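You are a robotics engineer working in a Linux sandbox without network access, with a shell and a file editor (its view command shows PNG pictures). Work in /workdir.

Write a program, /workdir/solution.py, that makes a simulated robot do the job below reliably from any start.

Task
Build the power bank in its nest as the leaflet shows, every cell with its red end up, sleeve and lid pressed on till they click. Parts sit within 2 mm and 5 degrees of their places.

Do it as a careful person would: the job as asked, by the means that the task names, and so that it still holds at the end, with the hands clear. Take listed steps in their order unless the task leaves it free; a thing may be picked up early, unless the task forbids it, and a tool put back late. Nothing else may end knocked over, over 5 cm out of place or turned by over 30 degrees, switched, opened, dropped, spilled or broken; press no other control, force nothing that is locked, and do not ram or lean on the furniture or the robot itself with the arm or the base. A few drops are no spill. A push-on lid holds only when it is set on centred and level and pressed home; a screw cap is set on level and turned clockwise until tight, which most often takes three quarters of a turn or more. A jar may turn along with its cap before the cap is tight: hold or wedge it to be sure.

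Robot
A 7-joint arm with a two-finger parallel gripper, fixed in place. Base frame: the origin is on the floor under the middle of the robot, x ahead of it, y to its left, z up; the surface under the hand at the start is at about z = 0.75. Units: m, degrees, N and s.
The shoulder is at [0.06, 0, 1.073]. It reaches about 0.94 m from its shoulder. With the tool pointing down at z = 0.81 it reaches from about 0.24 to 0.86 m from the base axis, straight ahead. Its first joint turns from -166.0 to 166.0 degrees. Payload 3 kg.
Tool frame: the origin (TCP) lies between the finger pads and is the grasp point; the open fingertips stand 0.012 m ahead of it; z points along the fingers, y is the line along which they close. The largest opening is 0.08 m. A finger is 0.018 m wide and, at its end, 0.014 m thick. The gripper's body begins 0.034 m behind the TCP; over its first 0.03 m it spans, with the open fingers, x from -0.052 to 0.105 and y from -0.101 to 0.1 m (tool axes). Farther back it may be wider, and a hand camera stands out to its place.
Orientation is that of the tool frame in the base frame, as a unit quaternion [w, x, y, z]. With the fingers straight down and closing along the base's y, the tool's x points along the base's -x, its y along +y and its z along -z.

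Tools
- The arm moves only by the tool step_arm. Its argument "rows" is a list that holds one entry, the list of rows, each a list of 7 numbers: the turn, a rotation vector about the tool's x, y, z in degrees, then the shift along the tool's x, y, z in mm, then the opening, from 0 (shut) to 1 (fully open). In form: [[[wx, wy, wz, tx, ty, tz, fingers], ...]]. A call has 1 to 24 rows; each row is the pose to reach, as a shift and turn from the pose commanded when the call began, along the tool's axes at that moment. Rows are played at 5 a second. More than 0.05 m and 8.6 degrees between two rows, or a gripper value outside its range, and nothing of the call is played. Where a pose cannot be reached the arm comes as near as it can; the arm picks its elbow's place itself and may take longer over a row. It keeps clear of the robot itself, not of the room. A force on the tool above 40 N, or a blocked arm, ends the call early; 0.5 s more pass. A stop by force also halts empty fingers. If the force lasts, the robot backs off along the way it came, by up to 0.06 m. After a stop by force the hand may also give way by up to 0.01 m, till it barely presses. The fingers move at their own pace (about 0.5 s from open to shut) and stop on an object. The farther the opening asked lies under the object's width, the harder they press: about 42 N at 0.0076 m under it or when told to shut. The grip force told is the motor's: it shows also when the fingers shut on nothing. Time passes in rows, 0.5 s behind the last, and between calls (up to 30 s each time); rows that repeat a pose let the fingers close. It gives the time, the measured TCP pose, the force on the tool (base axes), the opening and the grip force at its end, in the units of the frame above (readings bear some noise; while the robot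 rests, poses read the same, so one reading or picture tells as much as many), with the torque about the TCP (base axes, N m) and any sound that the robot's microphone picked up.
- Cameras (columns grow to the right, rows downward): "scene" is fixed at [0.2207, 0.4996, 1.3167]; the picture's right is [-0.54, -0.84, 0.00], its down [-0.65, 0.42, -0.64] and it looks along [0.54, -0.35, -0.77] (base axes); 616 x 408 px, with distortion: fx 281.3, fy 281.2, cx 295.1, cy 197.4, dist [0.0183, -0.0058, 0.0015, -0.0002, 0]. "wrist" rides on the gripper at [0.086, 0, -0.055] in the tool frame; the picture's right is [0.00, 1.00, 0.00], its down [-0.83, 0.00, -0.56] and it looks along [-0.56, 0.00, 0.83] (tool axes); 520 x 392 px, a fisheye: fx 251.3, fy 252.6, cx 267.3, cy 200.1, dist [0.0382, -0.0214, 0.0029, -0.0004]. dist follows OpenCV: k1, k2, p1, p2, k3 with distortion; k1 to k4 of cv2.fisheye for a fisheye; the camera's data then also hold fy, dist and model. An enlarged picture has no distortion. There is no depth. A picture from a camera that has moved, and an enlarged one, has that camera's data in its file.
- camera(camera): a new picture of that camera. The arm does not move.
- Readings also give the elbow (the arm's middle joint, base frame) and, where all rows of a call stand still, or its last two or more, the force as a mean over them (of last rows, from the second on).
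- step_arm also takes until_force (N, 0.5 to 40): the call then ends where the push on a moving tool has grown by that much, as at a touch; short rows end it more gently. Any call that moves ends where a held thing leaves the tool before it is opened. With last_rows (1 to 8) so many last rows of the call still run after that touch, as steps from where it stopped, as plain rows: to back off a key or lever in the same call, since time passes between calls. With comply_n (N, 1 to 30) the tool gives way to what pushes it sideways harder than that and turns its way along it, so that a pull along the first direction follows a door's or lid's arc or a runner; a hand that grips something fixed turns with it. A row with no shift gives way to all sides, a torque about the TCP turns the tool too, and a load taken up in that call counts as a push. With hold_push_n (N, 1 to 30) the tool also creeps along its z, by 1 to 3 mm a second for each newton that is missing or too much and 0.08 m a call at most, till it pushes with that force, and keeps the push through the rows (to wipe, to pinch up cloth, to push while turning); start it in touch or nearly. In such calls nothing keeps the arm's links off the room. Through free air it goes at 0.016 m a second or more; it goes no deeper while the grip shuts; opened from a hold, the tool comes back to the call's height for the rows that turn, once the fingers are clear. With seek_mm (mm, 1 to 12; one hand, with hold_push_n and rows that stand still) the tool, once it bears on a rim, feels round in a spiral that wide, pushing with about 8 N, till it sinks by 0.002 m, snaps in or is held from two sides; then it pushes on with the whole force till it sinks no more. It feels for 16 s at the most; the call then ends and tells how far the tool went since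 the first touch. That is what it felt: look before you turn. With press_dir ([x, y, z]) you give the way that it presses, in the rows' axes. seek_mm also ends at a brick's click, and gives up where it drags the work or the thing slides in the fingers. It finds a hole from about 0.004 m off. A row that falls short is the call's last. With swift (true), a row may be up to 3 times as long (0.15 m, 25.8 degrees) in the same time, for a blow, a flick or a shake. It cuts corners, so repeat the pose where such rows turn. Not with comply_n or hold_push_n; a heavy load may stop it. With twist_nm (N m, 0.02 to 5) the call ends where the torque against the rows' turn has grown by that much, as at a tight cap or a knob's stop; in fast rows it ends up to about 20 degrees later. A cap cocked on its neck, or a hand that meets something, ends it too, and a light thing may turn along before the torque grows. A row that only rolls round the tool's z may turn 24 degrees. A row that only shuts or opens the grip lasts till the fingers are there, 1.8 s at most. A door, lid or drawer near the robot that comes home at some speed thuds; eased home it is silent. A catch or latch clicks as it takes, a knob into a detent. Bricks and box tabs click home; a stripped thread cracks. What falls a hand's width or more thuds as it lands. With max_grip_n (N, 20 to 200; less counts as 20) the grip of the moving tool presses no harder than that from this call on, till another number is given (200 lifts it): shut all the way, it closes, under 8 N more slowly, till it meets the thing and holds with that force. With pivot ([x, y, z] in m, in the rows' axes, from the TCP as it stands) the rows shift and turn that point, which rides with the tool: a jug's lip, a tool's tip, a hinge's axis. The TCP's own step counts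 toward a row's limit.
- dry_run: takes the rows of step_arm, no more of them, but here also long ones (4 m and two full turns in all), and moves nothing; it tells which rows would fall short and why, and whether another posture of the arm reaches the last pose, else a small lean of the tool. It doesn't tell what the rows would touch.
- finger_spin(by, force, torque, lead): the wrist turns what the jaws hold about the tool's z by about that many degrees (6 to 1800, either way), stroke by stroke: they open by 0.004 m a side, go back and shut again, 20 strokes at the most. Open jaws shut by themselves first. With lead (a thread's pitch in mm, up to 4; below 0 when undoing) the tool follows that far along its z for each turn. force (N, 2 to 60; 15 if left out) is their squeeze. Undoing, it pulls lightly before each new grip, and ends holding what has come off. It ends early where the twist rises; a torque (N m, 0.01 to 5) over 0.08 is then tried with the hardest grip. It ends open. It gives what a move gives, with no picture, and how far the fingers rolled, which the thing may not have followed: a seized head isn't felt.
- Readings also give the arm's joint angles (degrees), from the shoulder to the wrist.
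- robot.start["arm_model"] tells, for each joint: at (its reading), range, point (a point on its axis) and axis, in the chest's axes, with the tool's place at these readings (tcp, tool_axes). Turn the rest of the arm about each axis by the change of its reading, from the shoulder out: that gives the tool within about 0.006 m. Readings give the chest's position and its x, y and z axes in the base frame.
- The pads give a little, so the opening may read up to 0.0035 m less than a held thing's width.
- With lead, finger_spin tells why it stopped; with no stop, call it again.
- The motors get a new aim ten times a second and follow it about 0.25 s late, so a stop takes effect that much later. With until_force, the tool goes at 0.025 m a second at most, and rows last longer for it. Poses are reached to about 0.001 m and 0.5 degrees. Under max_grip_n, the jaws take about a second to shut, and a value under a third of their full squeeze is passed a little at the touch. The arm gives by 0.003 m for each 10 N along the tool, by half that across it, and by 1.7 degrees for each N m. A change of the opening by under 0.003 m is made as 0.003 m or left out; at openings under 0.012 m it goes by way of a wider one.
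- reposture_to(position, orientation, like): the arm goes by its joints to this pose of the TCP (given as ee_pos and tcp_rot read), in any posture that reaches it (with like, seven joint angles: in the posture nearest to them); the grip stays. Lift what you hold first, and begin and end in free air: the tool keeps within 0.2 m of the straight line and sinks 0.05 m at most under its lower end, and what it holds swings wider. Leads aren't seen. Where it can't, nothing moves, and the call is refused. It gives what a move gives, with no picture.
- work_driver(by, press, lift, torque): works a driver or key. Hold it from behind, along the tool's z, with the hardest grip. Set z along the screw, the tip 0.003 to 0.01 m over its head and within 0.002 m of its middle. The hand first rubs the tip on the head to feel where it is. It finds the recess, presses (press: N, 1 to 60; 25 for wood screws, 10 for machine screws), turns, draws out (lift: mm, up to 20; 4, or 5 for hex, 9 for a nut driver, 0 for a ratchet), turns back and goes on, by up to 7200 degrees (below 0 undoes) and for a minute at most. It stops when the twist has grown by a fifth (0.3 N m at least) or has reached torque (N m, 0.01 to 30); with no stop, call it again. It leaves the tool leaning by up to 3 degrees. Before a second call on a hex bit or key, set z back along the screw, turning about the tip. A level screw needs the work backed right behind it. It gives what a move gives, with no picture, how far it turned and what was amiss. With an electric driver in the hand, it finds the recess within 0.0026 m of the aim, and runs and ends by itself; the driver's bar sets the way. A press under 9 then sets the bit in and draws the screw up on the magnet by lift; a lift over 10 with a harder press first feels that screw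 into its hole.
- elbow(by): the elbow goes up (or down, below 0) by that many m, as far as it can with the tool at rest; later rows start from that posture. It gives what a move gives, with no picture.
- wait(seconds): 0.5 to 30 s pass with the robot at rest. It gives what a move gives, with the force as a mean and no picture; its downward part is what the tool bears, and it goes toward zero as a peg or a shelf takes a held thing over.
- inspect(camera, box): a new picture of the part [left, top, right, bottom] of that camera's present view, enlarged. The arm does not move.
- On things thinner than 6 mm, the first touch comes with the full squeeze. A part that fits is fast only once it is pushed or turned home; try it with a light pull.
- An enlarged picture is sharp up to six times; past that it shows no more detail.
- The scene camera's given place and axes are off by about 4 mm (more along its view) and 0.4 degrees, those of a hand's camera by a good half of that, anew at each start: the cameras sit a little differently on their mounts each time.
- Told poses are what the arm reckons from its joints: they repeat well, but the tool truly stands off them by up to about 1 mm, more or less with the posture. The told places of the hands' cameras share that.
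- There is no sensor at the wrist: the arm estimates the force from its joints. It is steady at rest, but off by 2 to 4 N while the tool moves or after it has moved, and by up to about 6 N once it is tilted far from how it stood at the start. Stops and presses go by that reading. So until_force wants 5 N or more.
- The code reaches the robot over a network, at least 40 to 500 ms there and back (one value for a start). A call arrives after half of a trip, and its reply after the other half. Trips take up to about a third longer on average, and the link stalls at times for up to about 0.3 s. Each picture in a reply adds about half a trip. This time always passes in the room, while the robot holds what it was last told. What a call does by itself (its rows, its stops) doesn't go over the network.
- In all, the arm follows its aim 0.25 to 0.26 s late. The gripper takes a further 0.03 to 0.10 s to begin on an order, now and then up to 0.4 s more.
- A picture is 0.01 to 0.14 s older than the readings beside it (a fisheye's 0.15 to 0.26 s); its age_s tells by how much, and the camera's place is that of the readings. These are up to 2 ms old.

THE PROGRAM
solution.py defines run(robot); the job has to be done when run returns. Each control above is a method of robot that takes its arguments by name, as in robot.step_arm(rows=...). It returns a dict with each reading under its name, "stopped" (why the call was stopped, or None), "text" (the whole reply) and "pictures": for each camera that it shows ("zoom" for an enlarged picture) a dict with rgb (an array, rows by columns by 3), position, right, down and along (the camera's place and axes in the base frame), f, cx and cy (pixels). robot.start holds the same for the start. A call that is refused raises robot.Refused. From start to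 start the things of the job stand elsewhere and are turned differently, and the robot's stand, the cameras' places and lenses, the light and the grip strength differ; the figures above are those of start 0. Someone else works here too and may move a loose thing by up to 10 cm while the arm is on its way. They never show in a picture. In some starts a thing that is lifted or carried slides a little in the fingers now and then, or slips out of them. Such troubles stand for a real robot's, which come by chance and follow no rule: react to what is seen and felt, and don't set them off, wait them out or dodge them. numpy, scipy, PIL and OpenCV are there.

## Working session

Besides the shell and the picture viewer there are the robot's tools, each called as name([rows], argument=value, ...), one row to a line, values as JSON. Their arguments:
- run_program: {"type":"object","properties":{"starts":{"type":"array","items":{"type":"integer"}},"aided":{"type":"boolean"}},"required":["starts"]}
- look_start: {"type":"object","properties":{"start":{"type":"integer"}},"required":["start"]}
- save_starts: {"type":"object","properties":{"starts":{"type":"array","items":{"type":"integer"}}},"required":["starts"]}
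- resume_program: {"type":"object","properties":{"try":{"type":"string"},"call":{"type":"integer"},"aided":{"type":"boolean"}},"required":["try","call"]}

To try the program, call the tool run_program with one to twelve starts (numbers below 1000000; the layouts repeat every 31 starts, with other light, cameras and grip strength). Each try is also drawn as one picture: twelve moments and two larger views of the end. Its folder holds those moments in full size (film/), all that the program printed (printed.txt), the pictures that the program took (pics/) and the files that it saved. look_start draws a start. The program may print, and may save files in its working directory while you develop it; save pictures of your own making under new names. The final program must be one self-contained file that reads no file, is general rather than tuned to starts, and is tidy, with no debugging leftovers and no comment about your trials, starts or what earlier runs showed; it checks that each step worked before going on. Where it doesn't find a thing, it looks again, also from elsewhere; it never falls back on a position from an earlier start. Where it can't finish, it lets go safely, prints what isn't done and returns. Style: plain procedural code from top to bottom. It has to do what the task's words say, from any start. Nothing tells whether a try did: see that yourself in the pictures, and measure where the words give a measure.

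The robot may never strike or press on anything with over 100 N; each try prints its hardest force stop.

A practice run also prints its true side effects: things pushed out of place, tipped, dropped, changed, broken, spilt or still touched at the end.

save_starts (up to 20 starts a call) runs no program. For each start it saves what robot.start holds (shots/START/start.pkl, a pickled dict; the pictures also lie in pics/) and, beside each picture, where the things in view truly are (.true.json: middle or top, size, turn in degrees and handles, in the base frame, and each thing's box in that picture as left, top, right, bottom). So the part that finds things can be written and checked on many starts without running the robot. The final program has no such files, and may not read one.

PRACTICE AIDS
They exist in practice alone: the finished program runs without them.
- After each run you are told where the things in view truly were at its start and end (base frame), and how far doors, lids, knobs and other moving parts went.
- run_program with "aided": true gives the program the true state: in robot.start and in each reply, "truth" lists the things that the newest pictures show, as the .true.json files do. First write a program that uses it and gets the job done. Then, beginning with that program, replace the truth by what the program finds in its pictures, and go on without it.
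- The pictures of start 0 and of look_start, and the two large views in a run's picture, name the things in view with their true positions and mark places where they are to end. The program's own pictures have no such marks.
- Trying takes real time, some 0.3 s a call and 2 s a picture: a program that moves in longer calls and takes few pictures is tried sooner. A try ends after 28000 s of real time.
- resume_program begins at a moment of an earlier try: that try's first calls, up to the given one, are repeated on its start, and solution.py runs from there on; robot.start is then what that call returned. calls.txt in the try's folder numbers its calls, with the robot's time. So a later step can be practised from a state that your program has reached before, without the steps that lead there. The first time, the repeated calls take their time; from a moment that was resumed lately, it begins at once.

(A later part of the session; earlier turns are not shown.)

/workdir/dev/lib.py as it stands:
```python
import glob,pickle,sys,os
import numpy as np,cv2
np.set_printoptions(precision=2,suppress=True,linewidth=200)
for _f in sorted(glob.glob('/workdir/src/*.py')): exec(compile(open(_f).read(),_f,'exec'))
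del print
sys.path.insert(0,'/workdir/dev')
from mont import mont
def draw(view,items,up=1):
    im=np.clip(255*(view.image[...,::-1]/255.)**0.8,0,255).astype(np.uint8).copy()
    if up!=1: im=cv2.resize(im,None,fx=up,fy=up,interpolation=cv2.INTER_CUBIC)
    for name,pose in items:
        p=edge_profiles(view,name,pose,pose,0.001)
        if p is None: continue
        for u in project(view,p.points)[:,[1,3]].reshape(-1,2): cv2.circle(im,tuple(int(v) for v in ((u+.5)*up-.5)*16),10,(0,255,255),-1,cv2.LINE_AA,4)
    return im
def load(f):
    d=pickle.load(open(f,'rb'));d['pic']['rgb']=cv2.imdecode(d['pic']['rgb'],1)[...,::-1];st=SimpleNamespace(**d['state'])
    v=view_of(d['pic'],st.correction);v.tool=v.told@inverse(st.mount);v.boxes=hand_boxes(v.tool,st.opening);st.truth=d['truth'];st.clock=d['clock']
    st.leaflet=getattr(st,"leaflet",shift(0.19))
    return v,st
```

run_program(starts=[272,273,274,275,276,277,278,279,280,281,282,283])

```text
start 272: the program ran to its end; ended at 1513 s after 808 calls; force stops 0; side effects: none; picture: runs/028_start272/film.png
truly, at the start (base frame, m): contact plate middle [0.69, 0.35, 0.762], turned -90.0 degrees; cell spacer middle [0.807, 0.105, 0.76], turned 93.0 degrees; battery cell middle [0.575, 0.396, 0.763], turned -90.0 degrees; battery cell middle [0.575, 0.361, 0.763], turned -90.0 degrees; battery cell middle [0.575, 0.327, 0.763], turned -90.0 degrees; battery cell middle [0.575, 0.294, 0.763], turned -90.0 degrees; battery cell middle [0.575, 0.259, 0.763], turned -90.0 degrees; battery cell middle [0.575, 0.226, 0.763], turned -90.0 degrees; contact cap middle [0.839, 0.346, 0.756], turned 31.0 degrees; socket board middle [0.672, -0.058, 0.758], turned -169.0 degrees; metal sleeve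 middle [0.563, 0.038, 0.776], turned 37.0 degrees; power bank lid middle [0.572, -0.081, 0.755], turned 170.0 degrees; power bank foot middle [0.715, 0.185, 0.762], turned -90.0 degrees; charger box middle [0.56, -0.243, 0.786], turned -87.0 degrees
truly, at the end (base frame, m): socket board middle [0.716, 0.186, 0.836], turned -90.0 degrees; metal sleeve middle [0.715, 0.186, 0.804], turned -90.0 degrees; power bank lid middle [0.715, 0.186, 0.84], turned 90.0 degrees; power bank foot middle [0.715, 0.186, 0.762], turned -90.0 degrees; leaflet middle [1.021, 0.174, 0.883], turned -98.0 degrees
Done: the power bank is built.

start 273: the program ran to its end; ended at 1483 s after 872 calls; force stops 0; side effects: none; picture: runs/028_start273/film.png
truly, at the start (base frame, m): contact plate middle [0.665, 0.24, 0.762], turned -45.0 degrees; cell spacer middle [0.899, 0.091, 0.76], turned 119.0 degrees; battery cell middle [0.551, 0.191, 0.763], turned -45.0 degrees; battery cell middle [0.576, 0.167, 0.763], turned -45.0 degrees; battery cell middle [0.6, 0.143, 0.763], turned -45.0 degrees; battery cell middle [0.623, 0.119, 0.763], turned -45.0 degrees; battery cell middle [0.648, 0.095, 0.763], turned -45.0 degrees; battery cell middle [0.672, 0.071, 0.763], turned -45.0 degrees; contact cap middle [0.88, -0.05, 0.756], turned -90.0 degrees; socket board middle [0.73, 0.282, 0.758], turned 148.0 degrees; metal sleeve middle [0.761, 0.014, 0.776], turned 131.0 degrees; power bank lid middle [0.798, -0.112, 0.755], turned 89.0 degrees
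truly, at the end (base frame, m): socket board middle [0.8, 0.141, 0.836], turned 135.0 degrees; metal sleeve middle [0.8, 0.141, 0.804], turned -45.0 degrees; power bank lid middle [0.8, 0.141, 0.84], turned 135.0 degrees; power bank foot middle [0.8, 0.141, 0.762], turned -45.0 degrees; leaflet middle [0.986, 0.302, 0.883], turned -56.0 degrees
Trouble: the cell slipped out of the fingers.
Trouble: the board slipped out of the fingers.
Trouble: the board slipped out of the fingers.
Done: the power bank is built.

start 274: the program ran to its end; ended at 1441 s after 765 calls; force stops 0; side effects: none; picture: runs/028_start274/film.png
truly, at the start (base frame, m): contact plate middle [0.59, 0.4, 0.762], turned -90.0 degrees; cell spacer middle [0.738, 0.371, 0.76], turned -118.0 degrees; battery cell middle [0.475, 0.446, 0.763], turned -90.0 degrees; battery cell middle [0.475, 0.411, 0.763], turned -90.0 degrees; battery cell middle [0.475, 0.377, 0.763], turned -90.0 degrees; battery cell middle [0.475, 0.344, 0.763], turned -90.0 degrees; battery cell middle [0.475, 0.309, 0.763], turned -90.0 degrees; battery cell middle [0.475, 0.276, 0.763], turned -90.0 degrees; contact cap middle [0.762, 0.238, 0.756], turned 25.0 degrees; socket board middle [0.524, 0.088, 0.758], turned -83.0 degrees; metal sleeve middle [0.498, 0.186, 0.776], turned 17.0 degrees; power bank lid middle [0.717, 0.098, 0.755], turned -165.0 degrees; power bank foot middle [0.615, 0.235, 0.762], turned -90.0 degrees
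truly, at the end (base frame, m): socket board middle [0.615, 0.236, 0.836], turned -90.0 degrees; metal sleeve middle [0.615, 0.236, 0.804], turned -90.0 degrees; power bank lid middle [0.615, 0.236, 0.84], turned -90.0 degrees; power bank foot middle [0.615, 0.236, 0.762], turned -90.0 degrees; leaflet middle [0.939, 0.23, 0.883], turned -90.0 degrees
Done: the power bank is built.

start 275: the program ran to its end; ended at 1826 s after 874 calls; force stops 0; side effects: none; picture: runs/028_start275/film.png
truly, at the start (base frame, m): contact plate middle [0.64, 0.35, 0.762], turned -90.0 degrees; cell spacer middle [0.569, 0.5, 0.76], turned -112.0 degrees; battery cell middle [0.525, 0.396, 0.763], turned -90.0 degrees; battery cell middle [0.525, 0.361, 0.763], turned -90.0 degrees; battery cell middle [0.525, 0.327, 0.763], turned -90.0 degrees; battery cell middle [0.525, 0.294, 0.763], turned -90.0 degrees; battery cell middle [0.525, 0.259, 0.763], turned -90.0 degrees; battery cell middle [0.525, 0.226, 0.763], turned -90.0 degrees; contact cap middle [0.793, 0.107, 0.756], turned -34.0 degrees; socket board middle [0.691, 0.077, 0.758], turned -12.0 degrees; metal sleeve middle [0.572, 0.087, 0.776], turned 113.0 degrees; power bank lid middle [0.789, -0.006, 0.755], turned -14.0 degrees
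truly, at the end (base frame, m): socket board middle [0.666, 0.185, 0.836], turned 90.0 degrees; metal sleeve middle [0.665, 0.186, 0.804], turned 90.0 degrees; power bank lid middle [0.665, 0.186, 0.84], turned 90.0 degrees; power bank foot middle [0.665, 0.186, 0.762], turned -90.0 degrees; leaflet middle [0.961, 0.173, 0.883], turned -91.0 degrees
Trouble: the cell slipped out of the fingers.
Trouble: the cell slipped out of the fingers.
Trouble: the board was not gripped.
Trouble: the sleeve slipped out of the fingers.
Done: the power bank is built.

start 276: the program ran to its end; ended at 1330 s after 772 calls; force stops 0; side effects: none; picture: runs/028_start276/film.png
truly, at the start (base frame, m): contact plate middle [0.69, 0.4, 0.762], turned -90.0 degrees; cell spacer middle [0.757, 0.499, 0.76], turned -2.0 degrees; battery cell middle [0.575, 0.445, 0.763], turned -90.0 degrees; battery cell middle [0.575, 0.411, 0.763], turned -90.0 degrees; battery cell middle [0.575, 0.377, 0.763], turned -90.0 degrees; battery cell middle [0.575, 0.343, 0.763], turned -90.0 degrees; battery cell middle [0.575, 0.309, 0.763], turned -90.0 degrees; battery cell middle [0.575, 0.275, 0.763], turned -90.0 degrees; contact cap middle [0.661, 0.036, 0.756], turned -150.0 degrees; socket board middle [0.536, 0.207, 0.758], turned -52.0 degrees; metal sleeve middle [0.785, 0.136, 0.786], turned 177.0 degrees; power bank lid middle [0.551, 0.113, 0.755], turned -61.0 degrees
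truly, at the end (base frame, m): socket board middle [0.715, 0.235, 0.836], turned -90.0 degrees; metal sleeve middle [0.715, 0.235, 0.804], turned -90.0 degrees; power bank lid middle [0.715, 0.235, 0.84], turned -90.0 degrees; power bank foot middle [0.715, 0.235, 0.762], turned -90.0 degrees; leaflet middle [0.977, 0.253, 0.883], turned -83.0 degrees
Trouble: the spacer slipped out of the fingers.
Trouble: the cell slipped out of the fingers.
Done: the power bank is built.

start 277: the program ran to its end; ended at 1376 s after 808 calls; force stops 0; side effects: none; picture: runs/028_start277/film.png
truly, at the start (base frame, m): contact plate middle [0.69, 0.4, 0.762], turned -90.0 degrees; cell spacer middle [0.549, 0.54, 0.76], turned 135.0 degrees; battery cell middle [0.575, 0.445, 0.763], turned -90.0 degrees; battery cell middle [0.575, 0.411, 0.763], turned -90.0 degrees; battery cell middle [0.575, 0.377, 0.763], turned -90.0 degrees; battery cell middle [0.575, 0.343, 0.763], turned -90.0 degrees; battery cell middle [0.575, 0.309, 0.763], turned -90.0 degrees; battery cell middle [0.575, 0.275, 0.763], turned -90.0 degrees; contact cap middle [0.554, 0.041, 0.756], turned -176.0 degrees; socket board middle [0.806, 0.176, 0.758], turned -60.0 degrees; metal sleeve middle [0.631, 0.141, 0.776], turned -172.0 degrees; power bank lid middle [0.715, 0.039, 0.755], turned -138.0 degrees
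truly, at the end (base frame, m): socket board middle [0.716, 0.235, 0.836], turned -90.0 degrees; metal sleeve middle [0.715, 0.235, 0.804], turned 90.0 degrees; power bank lid middle [0.715, 0.235, 0.84], turned -90.0 degrees; power bank foot middle [0.715, 0.235, 0.762], turned -90.0 degrees; leaflet middle [1.009, 0.251, 0.883], turned -93.0 degrees
Trouble: the cell slipped out of the fingers.
Trouble: the lid slipped out of the fingers.
Done: the power bank is built.

start 278: the program ran to its end; ended at 1952 s after 916 calls; force stops 0; side effects: none; picture: runs/028_start278/film.png
truly, at the start (base frame, m): contact plate middle [0.69, 0.45, 0.762], turned -90.0 degrees; cell spacer middle [0.828, 0.415, 0.76], turned 24.0 degrees; battery cell middle [0.575, 0.496, 0.763], turned -90.0 degrees; battery cell middle [0.575, 0.461, 0.763], turned -90.0 degrees; battery cell middle [0.575, 0.427, 0.763], turned -90.0 degrees; battery cell middle [0.575, 0.394, 0.763], turned -90.0 degrees; battery cell middle [0.575, 0.359, 0.763], turned -90.0 degrees; battery cell middle [0.575, 0.326, 0.763], turned -90.0 degrees; contact cap middle [0.83, 0.183, 0.756], turned 162.0 degrees; socket board middle [0.769, 0.089, 0.758], turned 48.0 degrees; metal sleeve middle [0.662, 0.164, 0.776], turned 175.0 degrees; power bank lid middle [0.571, 0.012, 0.755], turned 143.0 degrees; charger box middle [0.56, -0.143, 0.786], turned -87.0 degrees; charger box middle [0.622, -0.143, 0.786], turned -83.0 degrees; charger box middle [0.684, -0.143, 0.786], turned -86.0 degrees; charger box middle [0.746, -0.143, 0.786], turned -93.0 degrees
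truly, at the end (base frame, m): socket board middle [0.716, 0.286, 0.836], turned 90.0 degrees; metal sleeve middle [0.715, 0.286, 0.804], turned -90.0 degrees; power bank lid middle [0.715, 0.286, 0.84], turned -90.0 degrees; power bank foot middle [0.715, 0.286, 0.762], turned -90.0 degrees; leaflet middle [1.031, 0.29, 0.883], turned -100.0 degrees
Trouble: the plate slipped out of the fingers.
Trouble: the cell slipped out of the fingers.
Trouble: the cell slipped out of the fingers.
Trouble: the lid slipped out of the fingers.
Done: the power bank is built.

start 279: the program ran to its end; ended at 1636 s after 889 calls; force stops 0; side effects: none; picture: runs/028_start279/film.png
truly, at the start (base frame, m): contact plate middle [0.64, 0.5, 0.762], turned -90.0 degrees; cell spacer middle [0.754, 0.505, 0.76], turned -39.0 degrees; battery cell middle [0.525, 0.545, 0.763], turned -90.0 degrees; battery cell middle [0.525, 0.511, 0.763], turned -90.0 degrees; battery cell middle [0.525, 0.477, 0.763], turned -90.0 degrees; battery cell middle [0.525, 0.443, 0.763], turned -90.0 degrees; battery cell middle [0.525, 0.409, 0.763], turned -90.0 degrees; battery cell middle [0.525, 0.375, 0.763], turned -90.0 degrees; contact cap middle [0.733, 0.162, 0.756], turned -122.0 degrees; socket board middle [0.791, 0.378, 0.758], turned 73.0 degrees; metal sleeve middle [0.61, 0.188, 0.776], turned 119.0 degrees; power bank lid middle [0.5, 0.136, 0.755], turned 1.0 degrees
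truly, at the end (base frame, m): socket board middle [0.666, 0.336, 0.836], turned -90.0 degrees; metal sleeve middle [0.665, 0.335, 0.804], turned -90.0 degrees; power bank lid middle [0.665, 0.335, 0.84], turned -90.0 degrees; power bank foot middle [0.665, 0.335, 0.762], turned -90.0 degrees; leaflet middle [0.956, 0.307, 0.883], turned -89.0 degrees
Trouble: the cell slipped out of the fingers.
Trouble: the cell slipped out of the fingers.
Trouble: the board slipped out of the fingers.
Done: the power bank is built.

start 280: the program ran to its end; ended at 1343 s after 787 calls; force stops 0; side effects: none; picture: runs/028_start280/film.png
truly, at the start (base frame, m): contact plate middle [0.69, 0.45, 0.762], turned -90.0 degrees; cell spacer middle [0.841, 0.19, 0.76], turned 8.0 degrees; battery cell middle [0.575, 0.495, 0.763], turned -90.0 degrees; battery cell middle [0.575, 0.461, 0.763], turned -90.0 degrees; battery cell middle [0.575, 0.427, 0.763], turned -90.0 degrees; battery cell middle [0.575, 0.393, 0.763], turned -90.0 degrees; battery cell middle [0.575, 0.359, 0.763], turned -90.0 degrees; battery cell middle [0.575, 0.325, 0.763], turned -90.0 degrees; contact cap middle [0.714, 0.123, 0.756], turned -93.0 degrees; socket board middle [0.813, 0.396, 0.758], turned 168.0 degrees; metal sleeve middle [0.599, 0.201, 0.776], turned 45.0 degrees; power bank lid middle [0.658, 0.024, 0.755], turned -83.0 degrees; power bank foot middle [0.715, 0.285, 0.762], turned -90.0 degrees
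truly, at the end (base frame, m): socket board middle [0.715, 0.286, 0.836], turned 90.0 degrees; metal sleeve middle [0.715, 0.285, 0.804], turned -90.0 degrees; power bank lid middle [0.715, 0.285, 0.84], turned -90.0 degrees; power bank foot middle [0.715, 0.285, 0.762], turned -90.0 degrees; leaflet middle [1.026, 0.318, 0.883], turned -95.0 degrees
Done: the power bank is built.

start 281: the program ran to its end; ended at 1389 s after 841 calls; force stops 0; side effects: none; picture: runs/028_start281/film.png
truly, at the start (base frame, m): contact plate middle [0.685, 0.35, 0.762], turned -90.0 degrees; cell spacer middle [0.794, 0.327, 0.76], turned -163.0 degrees; battery cell middle [0.575, 0.395, 0.763], turned -90.0 degrees; battery cell middle [0.575, 0.361, 0.763], turned -90.0 degrees; battery cell middle [0.575, 0.327, 0.763], turned -90.0 degrees; battery cell middle [0.575, 0.293, 0.763], turned -90.0 degrees; battery cell middle [0.575, 0.259, 0.763], turned -90.0 degrees; battery cell middle [0.575, 0.225, 0.763], turned -90.0 degrees; contact cap middle [0.819, 0.196, 0.756], turned 103.0 degrees; socket board middle [0.702, 0.057, 0.758], turned 133.0 degrees; metal sleeve middle [0.829, 0.053, 0.776], turned 47.0 degrees; power bank lid middle [0.548, 0.074, 0.755], turned 28.0 degrees; charger box middle [0.56, -0.243, 0.786], turned -87.0 degrees; charger box middle [0.622, -0.243, 0.786], turned -83.0 degrees; charger box middle [0.684, -0.243, 0.786], turned -86.0 degrees
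truly, at the end (base frame, m): socket board middle [0.716, 0.185, 0.836], turned -90.0 degrees; metal sleeve middle [0.715, 0.185, 0.804], turned -90.0 degrees; power bank lid middle [0.715, 0.185, 0.84], turned 90.0 degrees; power bank foot middle [0.715, 0.185, 0.762], turned -90.0 degrees; leaflet middle [1.008, 0.164, 0.883], turned -88.0 degrees
Trouble: the cap is not where it was.
Done: the power bank is built.

start 282: the program ran to its end; ended at 1554 s after 844 calls; force stops 0; side effects: none; picture: runs/028_start282/film.png
truly, at the start (base frame, m): contact plate middle [0.636, 0.501, 0.762], turned -88.0 degrees; cell spacer middle [0.752, 0.522, 0.76], turned 95.0 degrees; battery cell middle [0.525, 0.546, 0.763], turned -90.0 degrees; battery cell middle [0.525, 0.511, 0.763], turned -90.0 degrees; battery cell middle [0.525, 0.477, 0.763], turned -90.0 degrees; battery cell middle [0.525, 0.444, 0.763], turned -90.0 degrees; battery cell middle [0.525, 0.409, 0.763], turned -90.0 degrees; battery cell middle [0.525, 0.376, 0.763], turned -90.0 degrees; contact cap middle [0.79, 0.205, 0.756], turned -1.0 degrees; socket board middle [0.619, 0.24, 0.758], turned -126.0 degrees; metal sleeve middle [0.649, 0.142, 0.776], turned 33.0 degrees; power bank lid middle [0.527, 0.157, 0.755], turned -133.0 degrees; power bank foot middle [0.665, 0.335, 0.762], turned -90.0 degrees
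truly, at the end (base frame, m): socket board middle [0.665, 0.336, 0.836], turned -90.0 degrees; metal sleeve middle [0.665, 0.336, 0.804], turned -90.0 degrees; power bank lid middle [0.665, 0.336, 0.84], turned -90.0 degrees; power bank foot middle [0.665, 0.336, 0.762], turned -90.0 degrees; leaflet middle [0.983, 0.302, 0.883], turned -88.0 degrees
Trouble: the cell slipped out of the fingers.
Done: the power bank is built.

start 283: the program ran to its end; ended at 1550 s after 779 calls; force stops 0; side effects: none; picture: runs/028_start283/film.png
truly, at the start (base frame, m): contact plate middle [0.69, 0.35, 0.762], turned -90.0 degrees; cell spacer middle [0.85, 0.177, 0.76], turned -63.0 degrees; battery cell middle [0.575, 0.396, 0.763], turned -90.0 degrees; battery cell middle [0.575, 0.361, 0.763], turned -90.0 degrees; battery cell middle [0.575, 0.327, 0.763], turned -90.0 degrees; battery cell middle [0.575, 0.294, 0.763], turned -90.0 degrees; battery cell middle [0.575, 0.259, 0.763], turned -90.0 degrees; battery cell middle [0.575, 0.226, 0.763], turned -90.0 degrees; contact cap middle [0.832, 0.043, 0.756], turned -54.0 degrees; socket board middle [0.852, -0.058, 0.758], turned -140.0 degrees; metal sleeve middle [0.716, 0.036, 0.776], turned -139.0 degrees; power bank lid middle [0.6, 0.015, 0.755], turned 151.0 degrees; charger box middle [0.56, -0.243, 0.786], turned -87.0 degrees; charger box middle [0.622, -0.243, 0.786], turned -83.0 degrees; charger box middle [0.684, -0.243, 0.786], turned -86.0 degrees; counter display middle [0.69, -0.33, 0.762], turned -90.0 degrees
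truly, at the end (base frame, m): socket board middle [0.716, 0.186, 0.836], turned 90.0 degrees; metal sleeve middle [0.715, 0.186, 0.804], turned -90.0 degrees; power bank lid middle [0.715, 0.186, 0.84], turned -90.0 degrees; power bank foot middle [0.715, 0.186, 0.762], turned -90.0 degrees; leaflet middle [1.035, 0.203, 0.883], turned -97.0 degrees
Done: the power bank is built.
```

```bash
cd /workdir; cat dev/cellsup.py; ls runs/028_start273 runs/028_start273/film; ls runs/028_start273/pics | head -20; ls runs/028_start273/pics | wc -l; head -30 runs/028_start273/calls.txt | cut -c1-220; grep -c slipped runs/028_*/printed.txt
```

```text
# cellsup.py RUN -> pics/a.png: for each start the last picture before the cap step
from lib import *
ims=[]
for R in sorted(glob.glob(f'/workdir/runs/{sys.argv[1]}_*')):
    L=open(R+'/log.txt').read().split('\n');n=None
    for l in L:
        if l.startswith('  view'): n=int(l.split()[1])
        if l.startswith('===== cap'): break
    v,st=load(f'{R}/v{n:03d}.pkl');im=draw(v,[]);cv2.putText(im,R[-3:],(5,25),0,.9,(0,255,0),2);ims.append(im)
mont(ims,'/workdir/pics/a.png',4,390)
runs/028_start273:
calls.txt
film
film.png
pics
printed.txt
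solution.py

runs/028_start273/film:
00_0s.png
01_66s.png
02_115s.png
03_163s.png
04_237s.png
05_330s.png
06_515s.png
07_718s.png
08_936s.png
09_1096s.png
10_1283s.png
11_1483s.png
000_scene.json
000_scene.png
000_wrist.json
000_wrist.png
005_wrist.json
005_wrist.png
009_wrist.json
009_wrist.png
012_wrist.json
012_wrist.png
016_zoom.json
016_zoom.png
019_zoom.json
019_zoom.png
023_zoom.json
023_zoom.png
027_zoom.json
027_zoom.png
040_zoom.json
040_zoom.png
276
1 3.5 s step_arm
2 6.9 s reposture_to
3 8.0 s wait
4 8.0 s camera
5 11.0 s reposture_to
6 12.0 s wait
7 12.1 s camera
8 14.4 s reposture_to
9 15.4 s wait
10 15.5 s camera
11 44.8 s reposture_to
12 45.9 s wait
13 46.0 s inspect
14 48.5 s reposture_to
15 49.6 s wait
16 49.7 s inspect
17 54.6 s reposture_to
18 55.7 s wait
19 55.8 s inspect
20 58.7 s reposture_to
21 59.8 s wait
22 59.8 s inspect
23 62.0 s step_arm
24 63.9 s reposture_to
25 66.3 s step_arm
26 67.5 s step_arm
27 70.8 s step_arm
28 72.0 s step_arm
29 82.4 s step_arm
30 85.6 s reposture_to
runs/028_start272/printed.txt:0
runs/028_start273/printed.txt:3
runs/028_start274/printed.txt:0
runs/028_start275/printed.txt:3
runs/028_start276/printed.txt:2
runs/028_start277/printed.txt:2
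runs/028_start278/printed.txt:4
runs/028_start279/printed.txt:3
runs/028_start280/printed.txt:0
runs/028_start281/printed.txt:0
runs/028_start282/printed.txt:1
runs/028_start283/printed.txt:0
```

View /workdir/runs/028_start275/film.png

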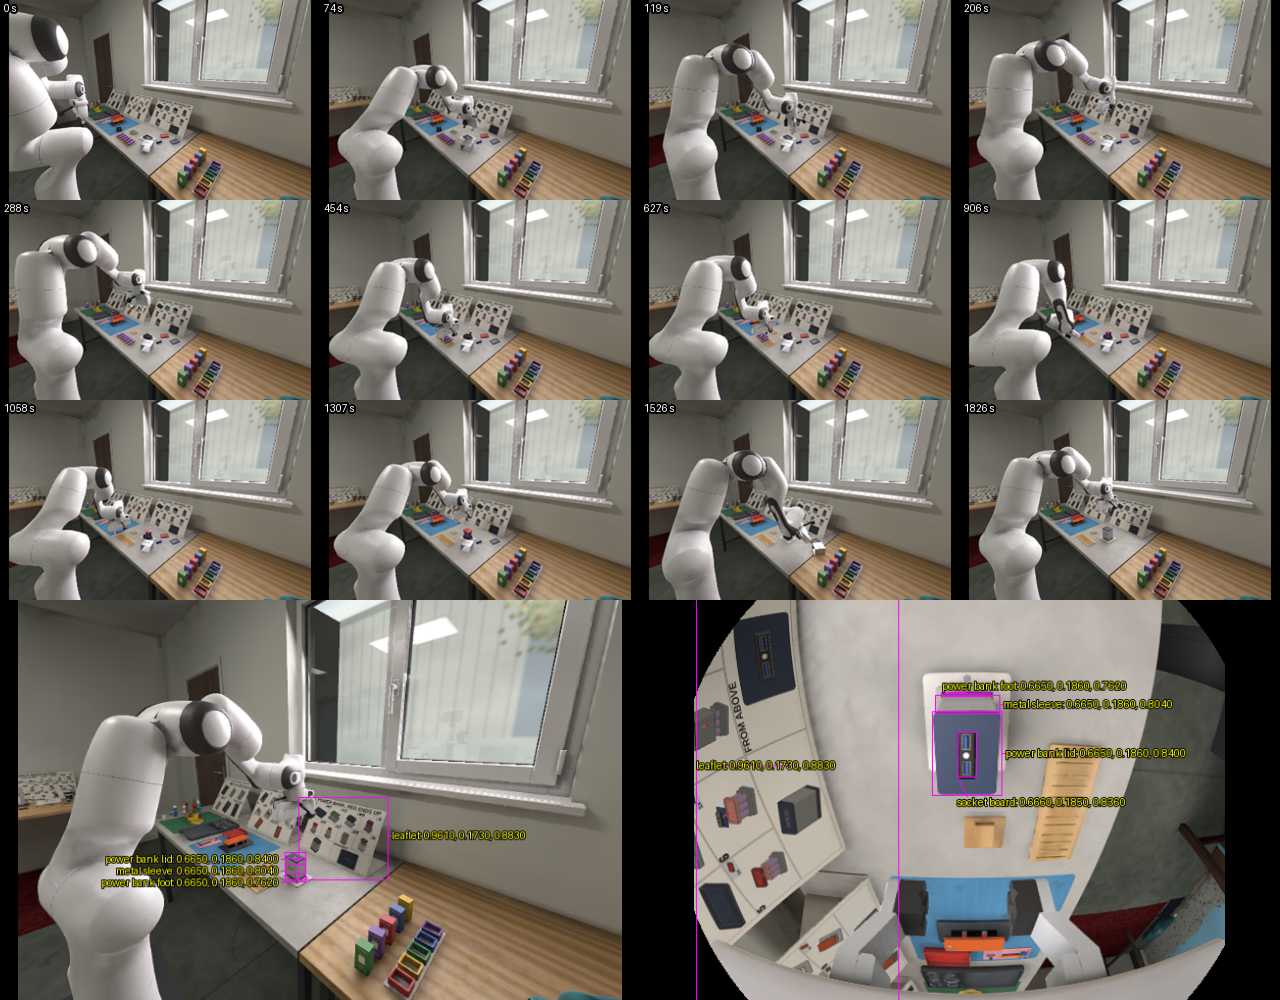

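```bash
cd /workdir; cat > dev/redends.py <<'E'
# redends.py RUN -> pics/a.png: for each start of a final run, the enlarged picture that shows most separate red cell ends
import cv2,glob,sys,numpy as np
tiles=[]
for R in sorted(glob.glob(f'/workdir/runs/{sys.argv[1]}_*')):
    best=None
    for f in sorted(glob.glob(R+'/pics/*_zoom.png'),key=lambda f:int(f.split('/')[-1].split('_')[0])):
        im=cv2.imread(f);b,g,r=np.moveaxis(im.astype(float)+6,-1,0)
        red=((r>1.45*np.maximum(g,b))&(np.abs(np.log(g/b))<0.3)).astype(np.uint8)
        purple=((b>1.25*g)&(r>1.05*g)).sum()
        red=cv2.morphologyEx(red,cv2.MORPH_OPEN,np.ones((3,3),np.uint8))
        # silver buttons ringed by red
        cs,h=cv2.findContours(red,cv2.RETR_CCOMP,cv2.CHAIN_APPROX_SIMPLE)
        holes=[c for c,k in zip(cs,h[0]) if k[3]>=0 and cv2.contourArea(c)>60 and cv2.contourArea(c)>0.8*cv2.contourArea(cv2.convexHull(c))] if cs else []
        score=min(len(holes),6)
        if purple>300 and (best is None or score>best[0]): best=(score,f,im)
    im=best[2];s=330/max(im.shape[:2]);im=cv2.resize(im,None,fx=s,fy=s,interpolation=cv2.INTER_AREA)
    t=np.zeros((330,330,3),np.uint8);t[:im.shape[0],:im.shape[1]]=im
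    cv2.putText(t,f"{R[-3:]} {best[1].split('/')[-1][:4]} n={best[0]}",(4,20),0,.65,(0,255,0),2);tiles.append(t)
tiles+=[np.zeros_like(t)]*(-len(tiles)%4)
cv2.imwrite('/workdir/pics/a.png',np.vstack([np.hstack(tiles[i:i+4]) for i in range(0,len(tiles),4)]))
E
python dev/redends.py 028; cat runs/028_start275/pics/016_zoom.json | head -c 600
```

```text
cat: runs/028_start275/pics/016_zoom.json: No such file or directory
```

View /workdir/pics/a.png

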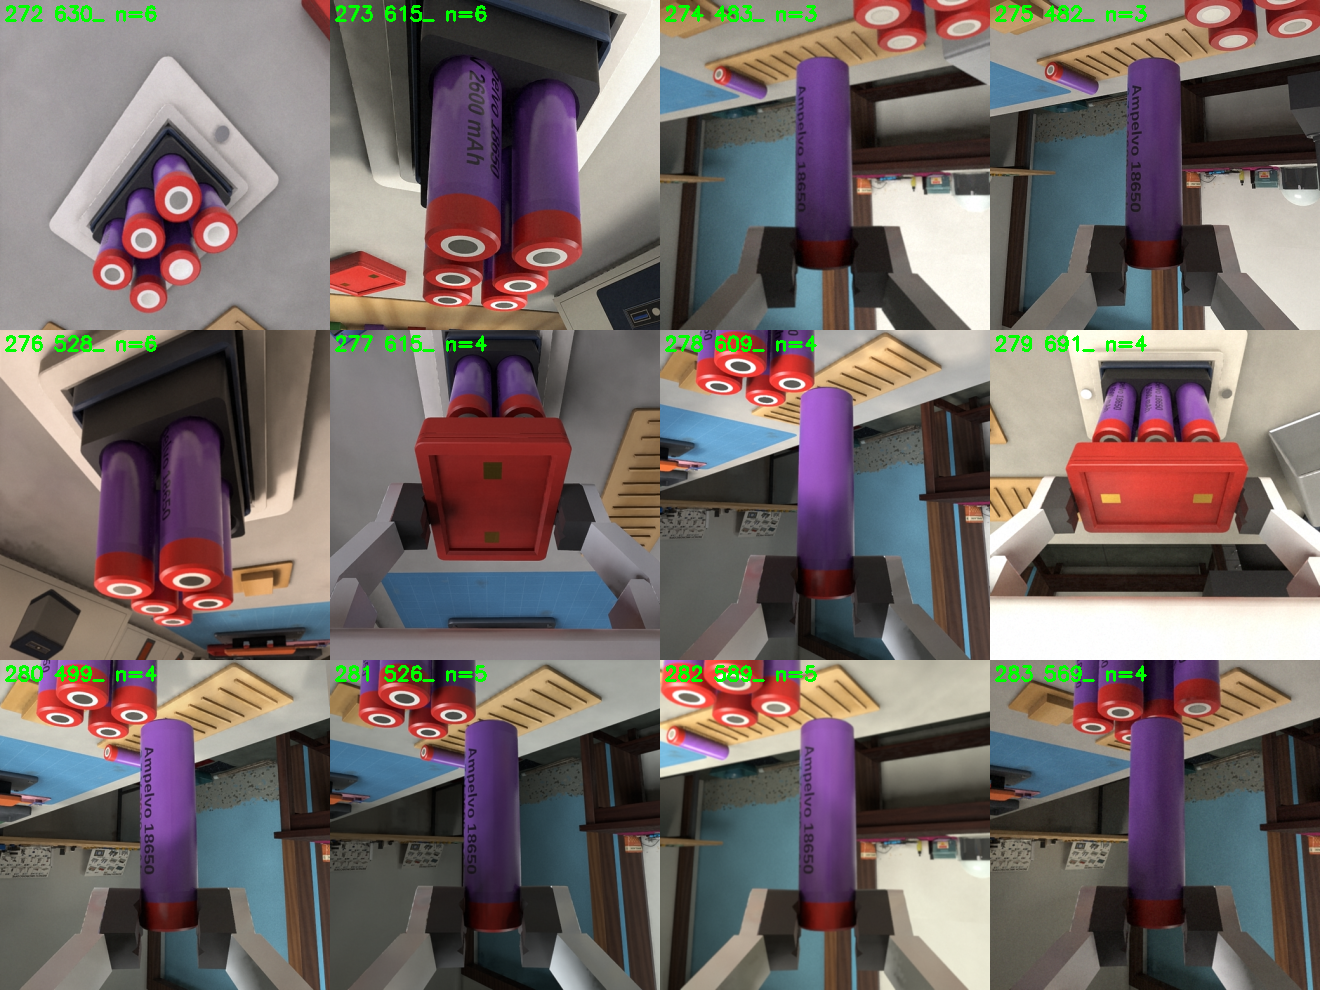

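```bash
cd /workdir; cat > dev/redends.py <<'E'
# redends.py RUN -> pics/a.png: for each start of a final run, the overview picture (cropped) and last check before the cap is on
import cv2,glob,sys,json,numpy as np
def areas(f):
    im=cv2.imread(f);b,g,r=np.moveaxis(im.astype(float)+6,-1,0)
    red=((r>1.45*np.maximum(g,b))&(np.abs(np.log(g/b))<0.3)).astype(np.uint8)
    n,_,st,_=cv2.connectedComponentsWithStats(red)
    return im,(st[1:,4].max() if n>1 else 0)/red.size,((b>1.25*g)&(r>1.05*g)).mean(),red
tiles=[]
for R in sorted(glob.glob(f'/workdir/runs/{sys.argv[1]}_*')):
    fs=sorted([f for f in glob.glob(R+'/pics/*.png') if 'scene' not in f],key=lambda f:int(f.split('/')[-1].split('_')[0]))
    ends=[a for a,b in zip(fs,fs[1:]) if 'zoom' in a and 'wrist' in b]
    pick=None
    for f in ends:
        im,red,purple,_=areas(f)
        cam=json.load(open(f[:-3]+'json'))
        if purple>0.04 and red<1.1*purple and cam['along'][2]>-0.8: pick=f
    im=cv2.imread(pick);s=330/max(im.shape[:2]);im=cv2.resize(im,None,fx=s,fy=s,interpolation=cv2.INTER_AREA)
    t=np.zeros((330,330,3),np.uint8);t[:im.shape[0],:im.shape[1]]=im
    cv2.putText(t,f"{R[-3:]} {pick.split('/')[-1][:4]}",(4,20),0,.65,(0,255,0),2);tiles.append(t)
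tiles+=[np.zeros_like(t)]*(-len(tiles)%4)
cv2.imwrite('/workdir/pics/a.png',np.vstack([np.hstack(tiles[i:i+4]) for i in range(0,len(tiles),4)]))
E
python dev/redends.py 028; cat runs/028_start273/pics/016_zoom.json | head -c 600
```

```text
{"position": [0.6686, 0.1147, 0.9585], "right": [-0.186, 0.9825, 0.0016], "down": [0.813, 0.153, 0.5618], "along": [0.5518, 0.1058, -0.8273], "f": 609.8, "cx": 266.6, "cy": 304.1, "age_s": 0.227}
```

View /workdir/pics/a.png

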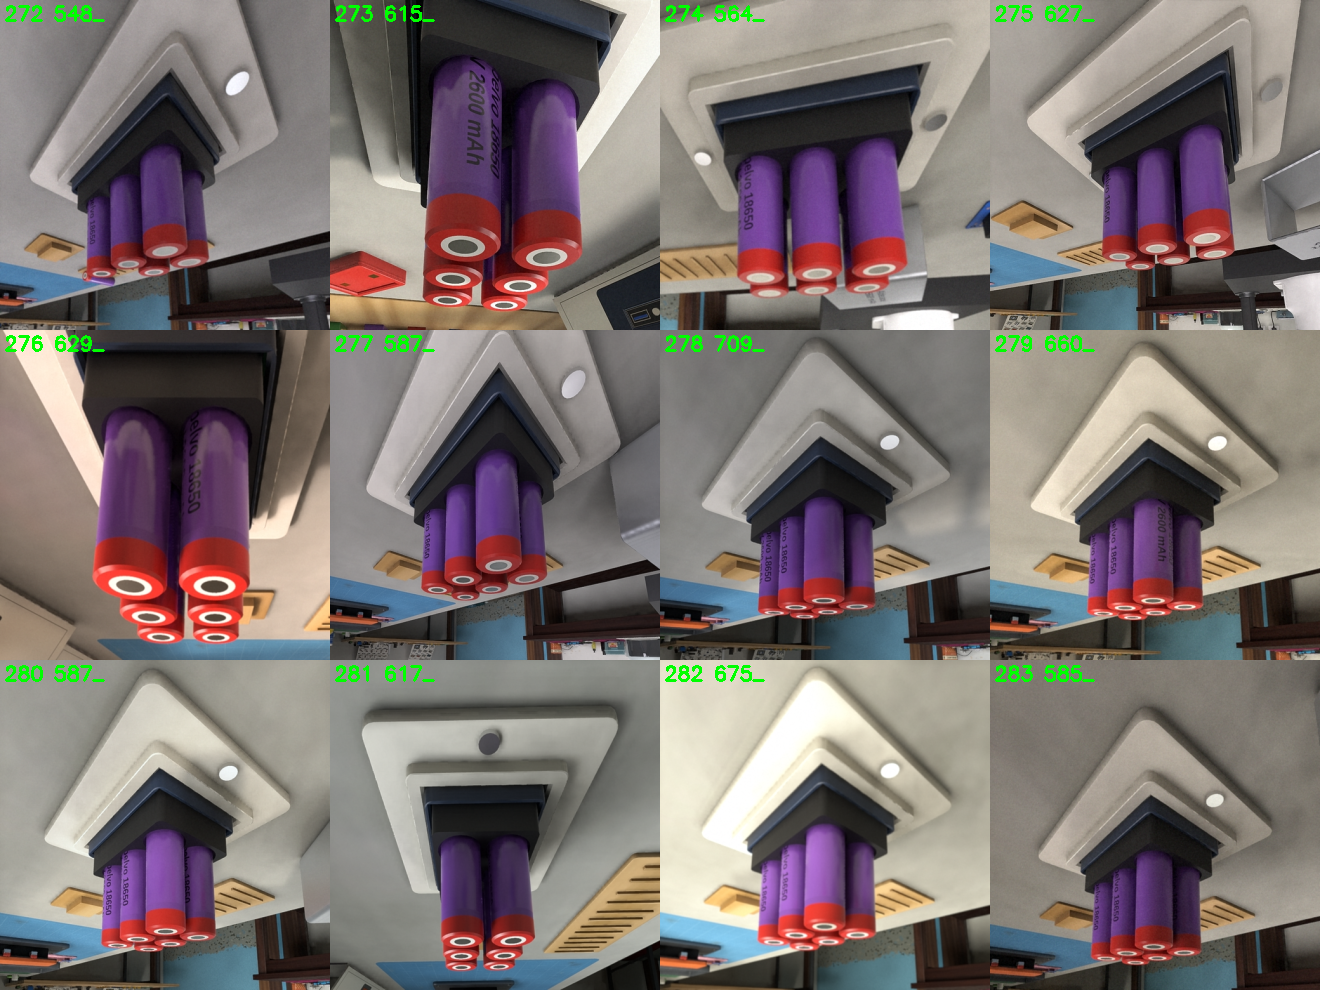

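```bash
cd /workdir; md5sum solution.py
```

```text
80f4707f1477de411bc838a9fb6e0e0d  solution.py
```

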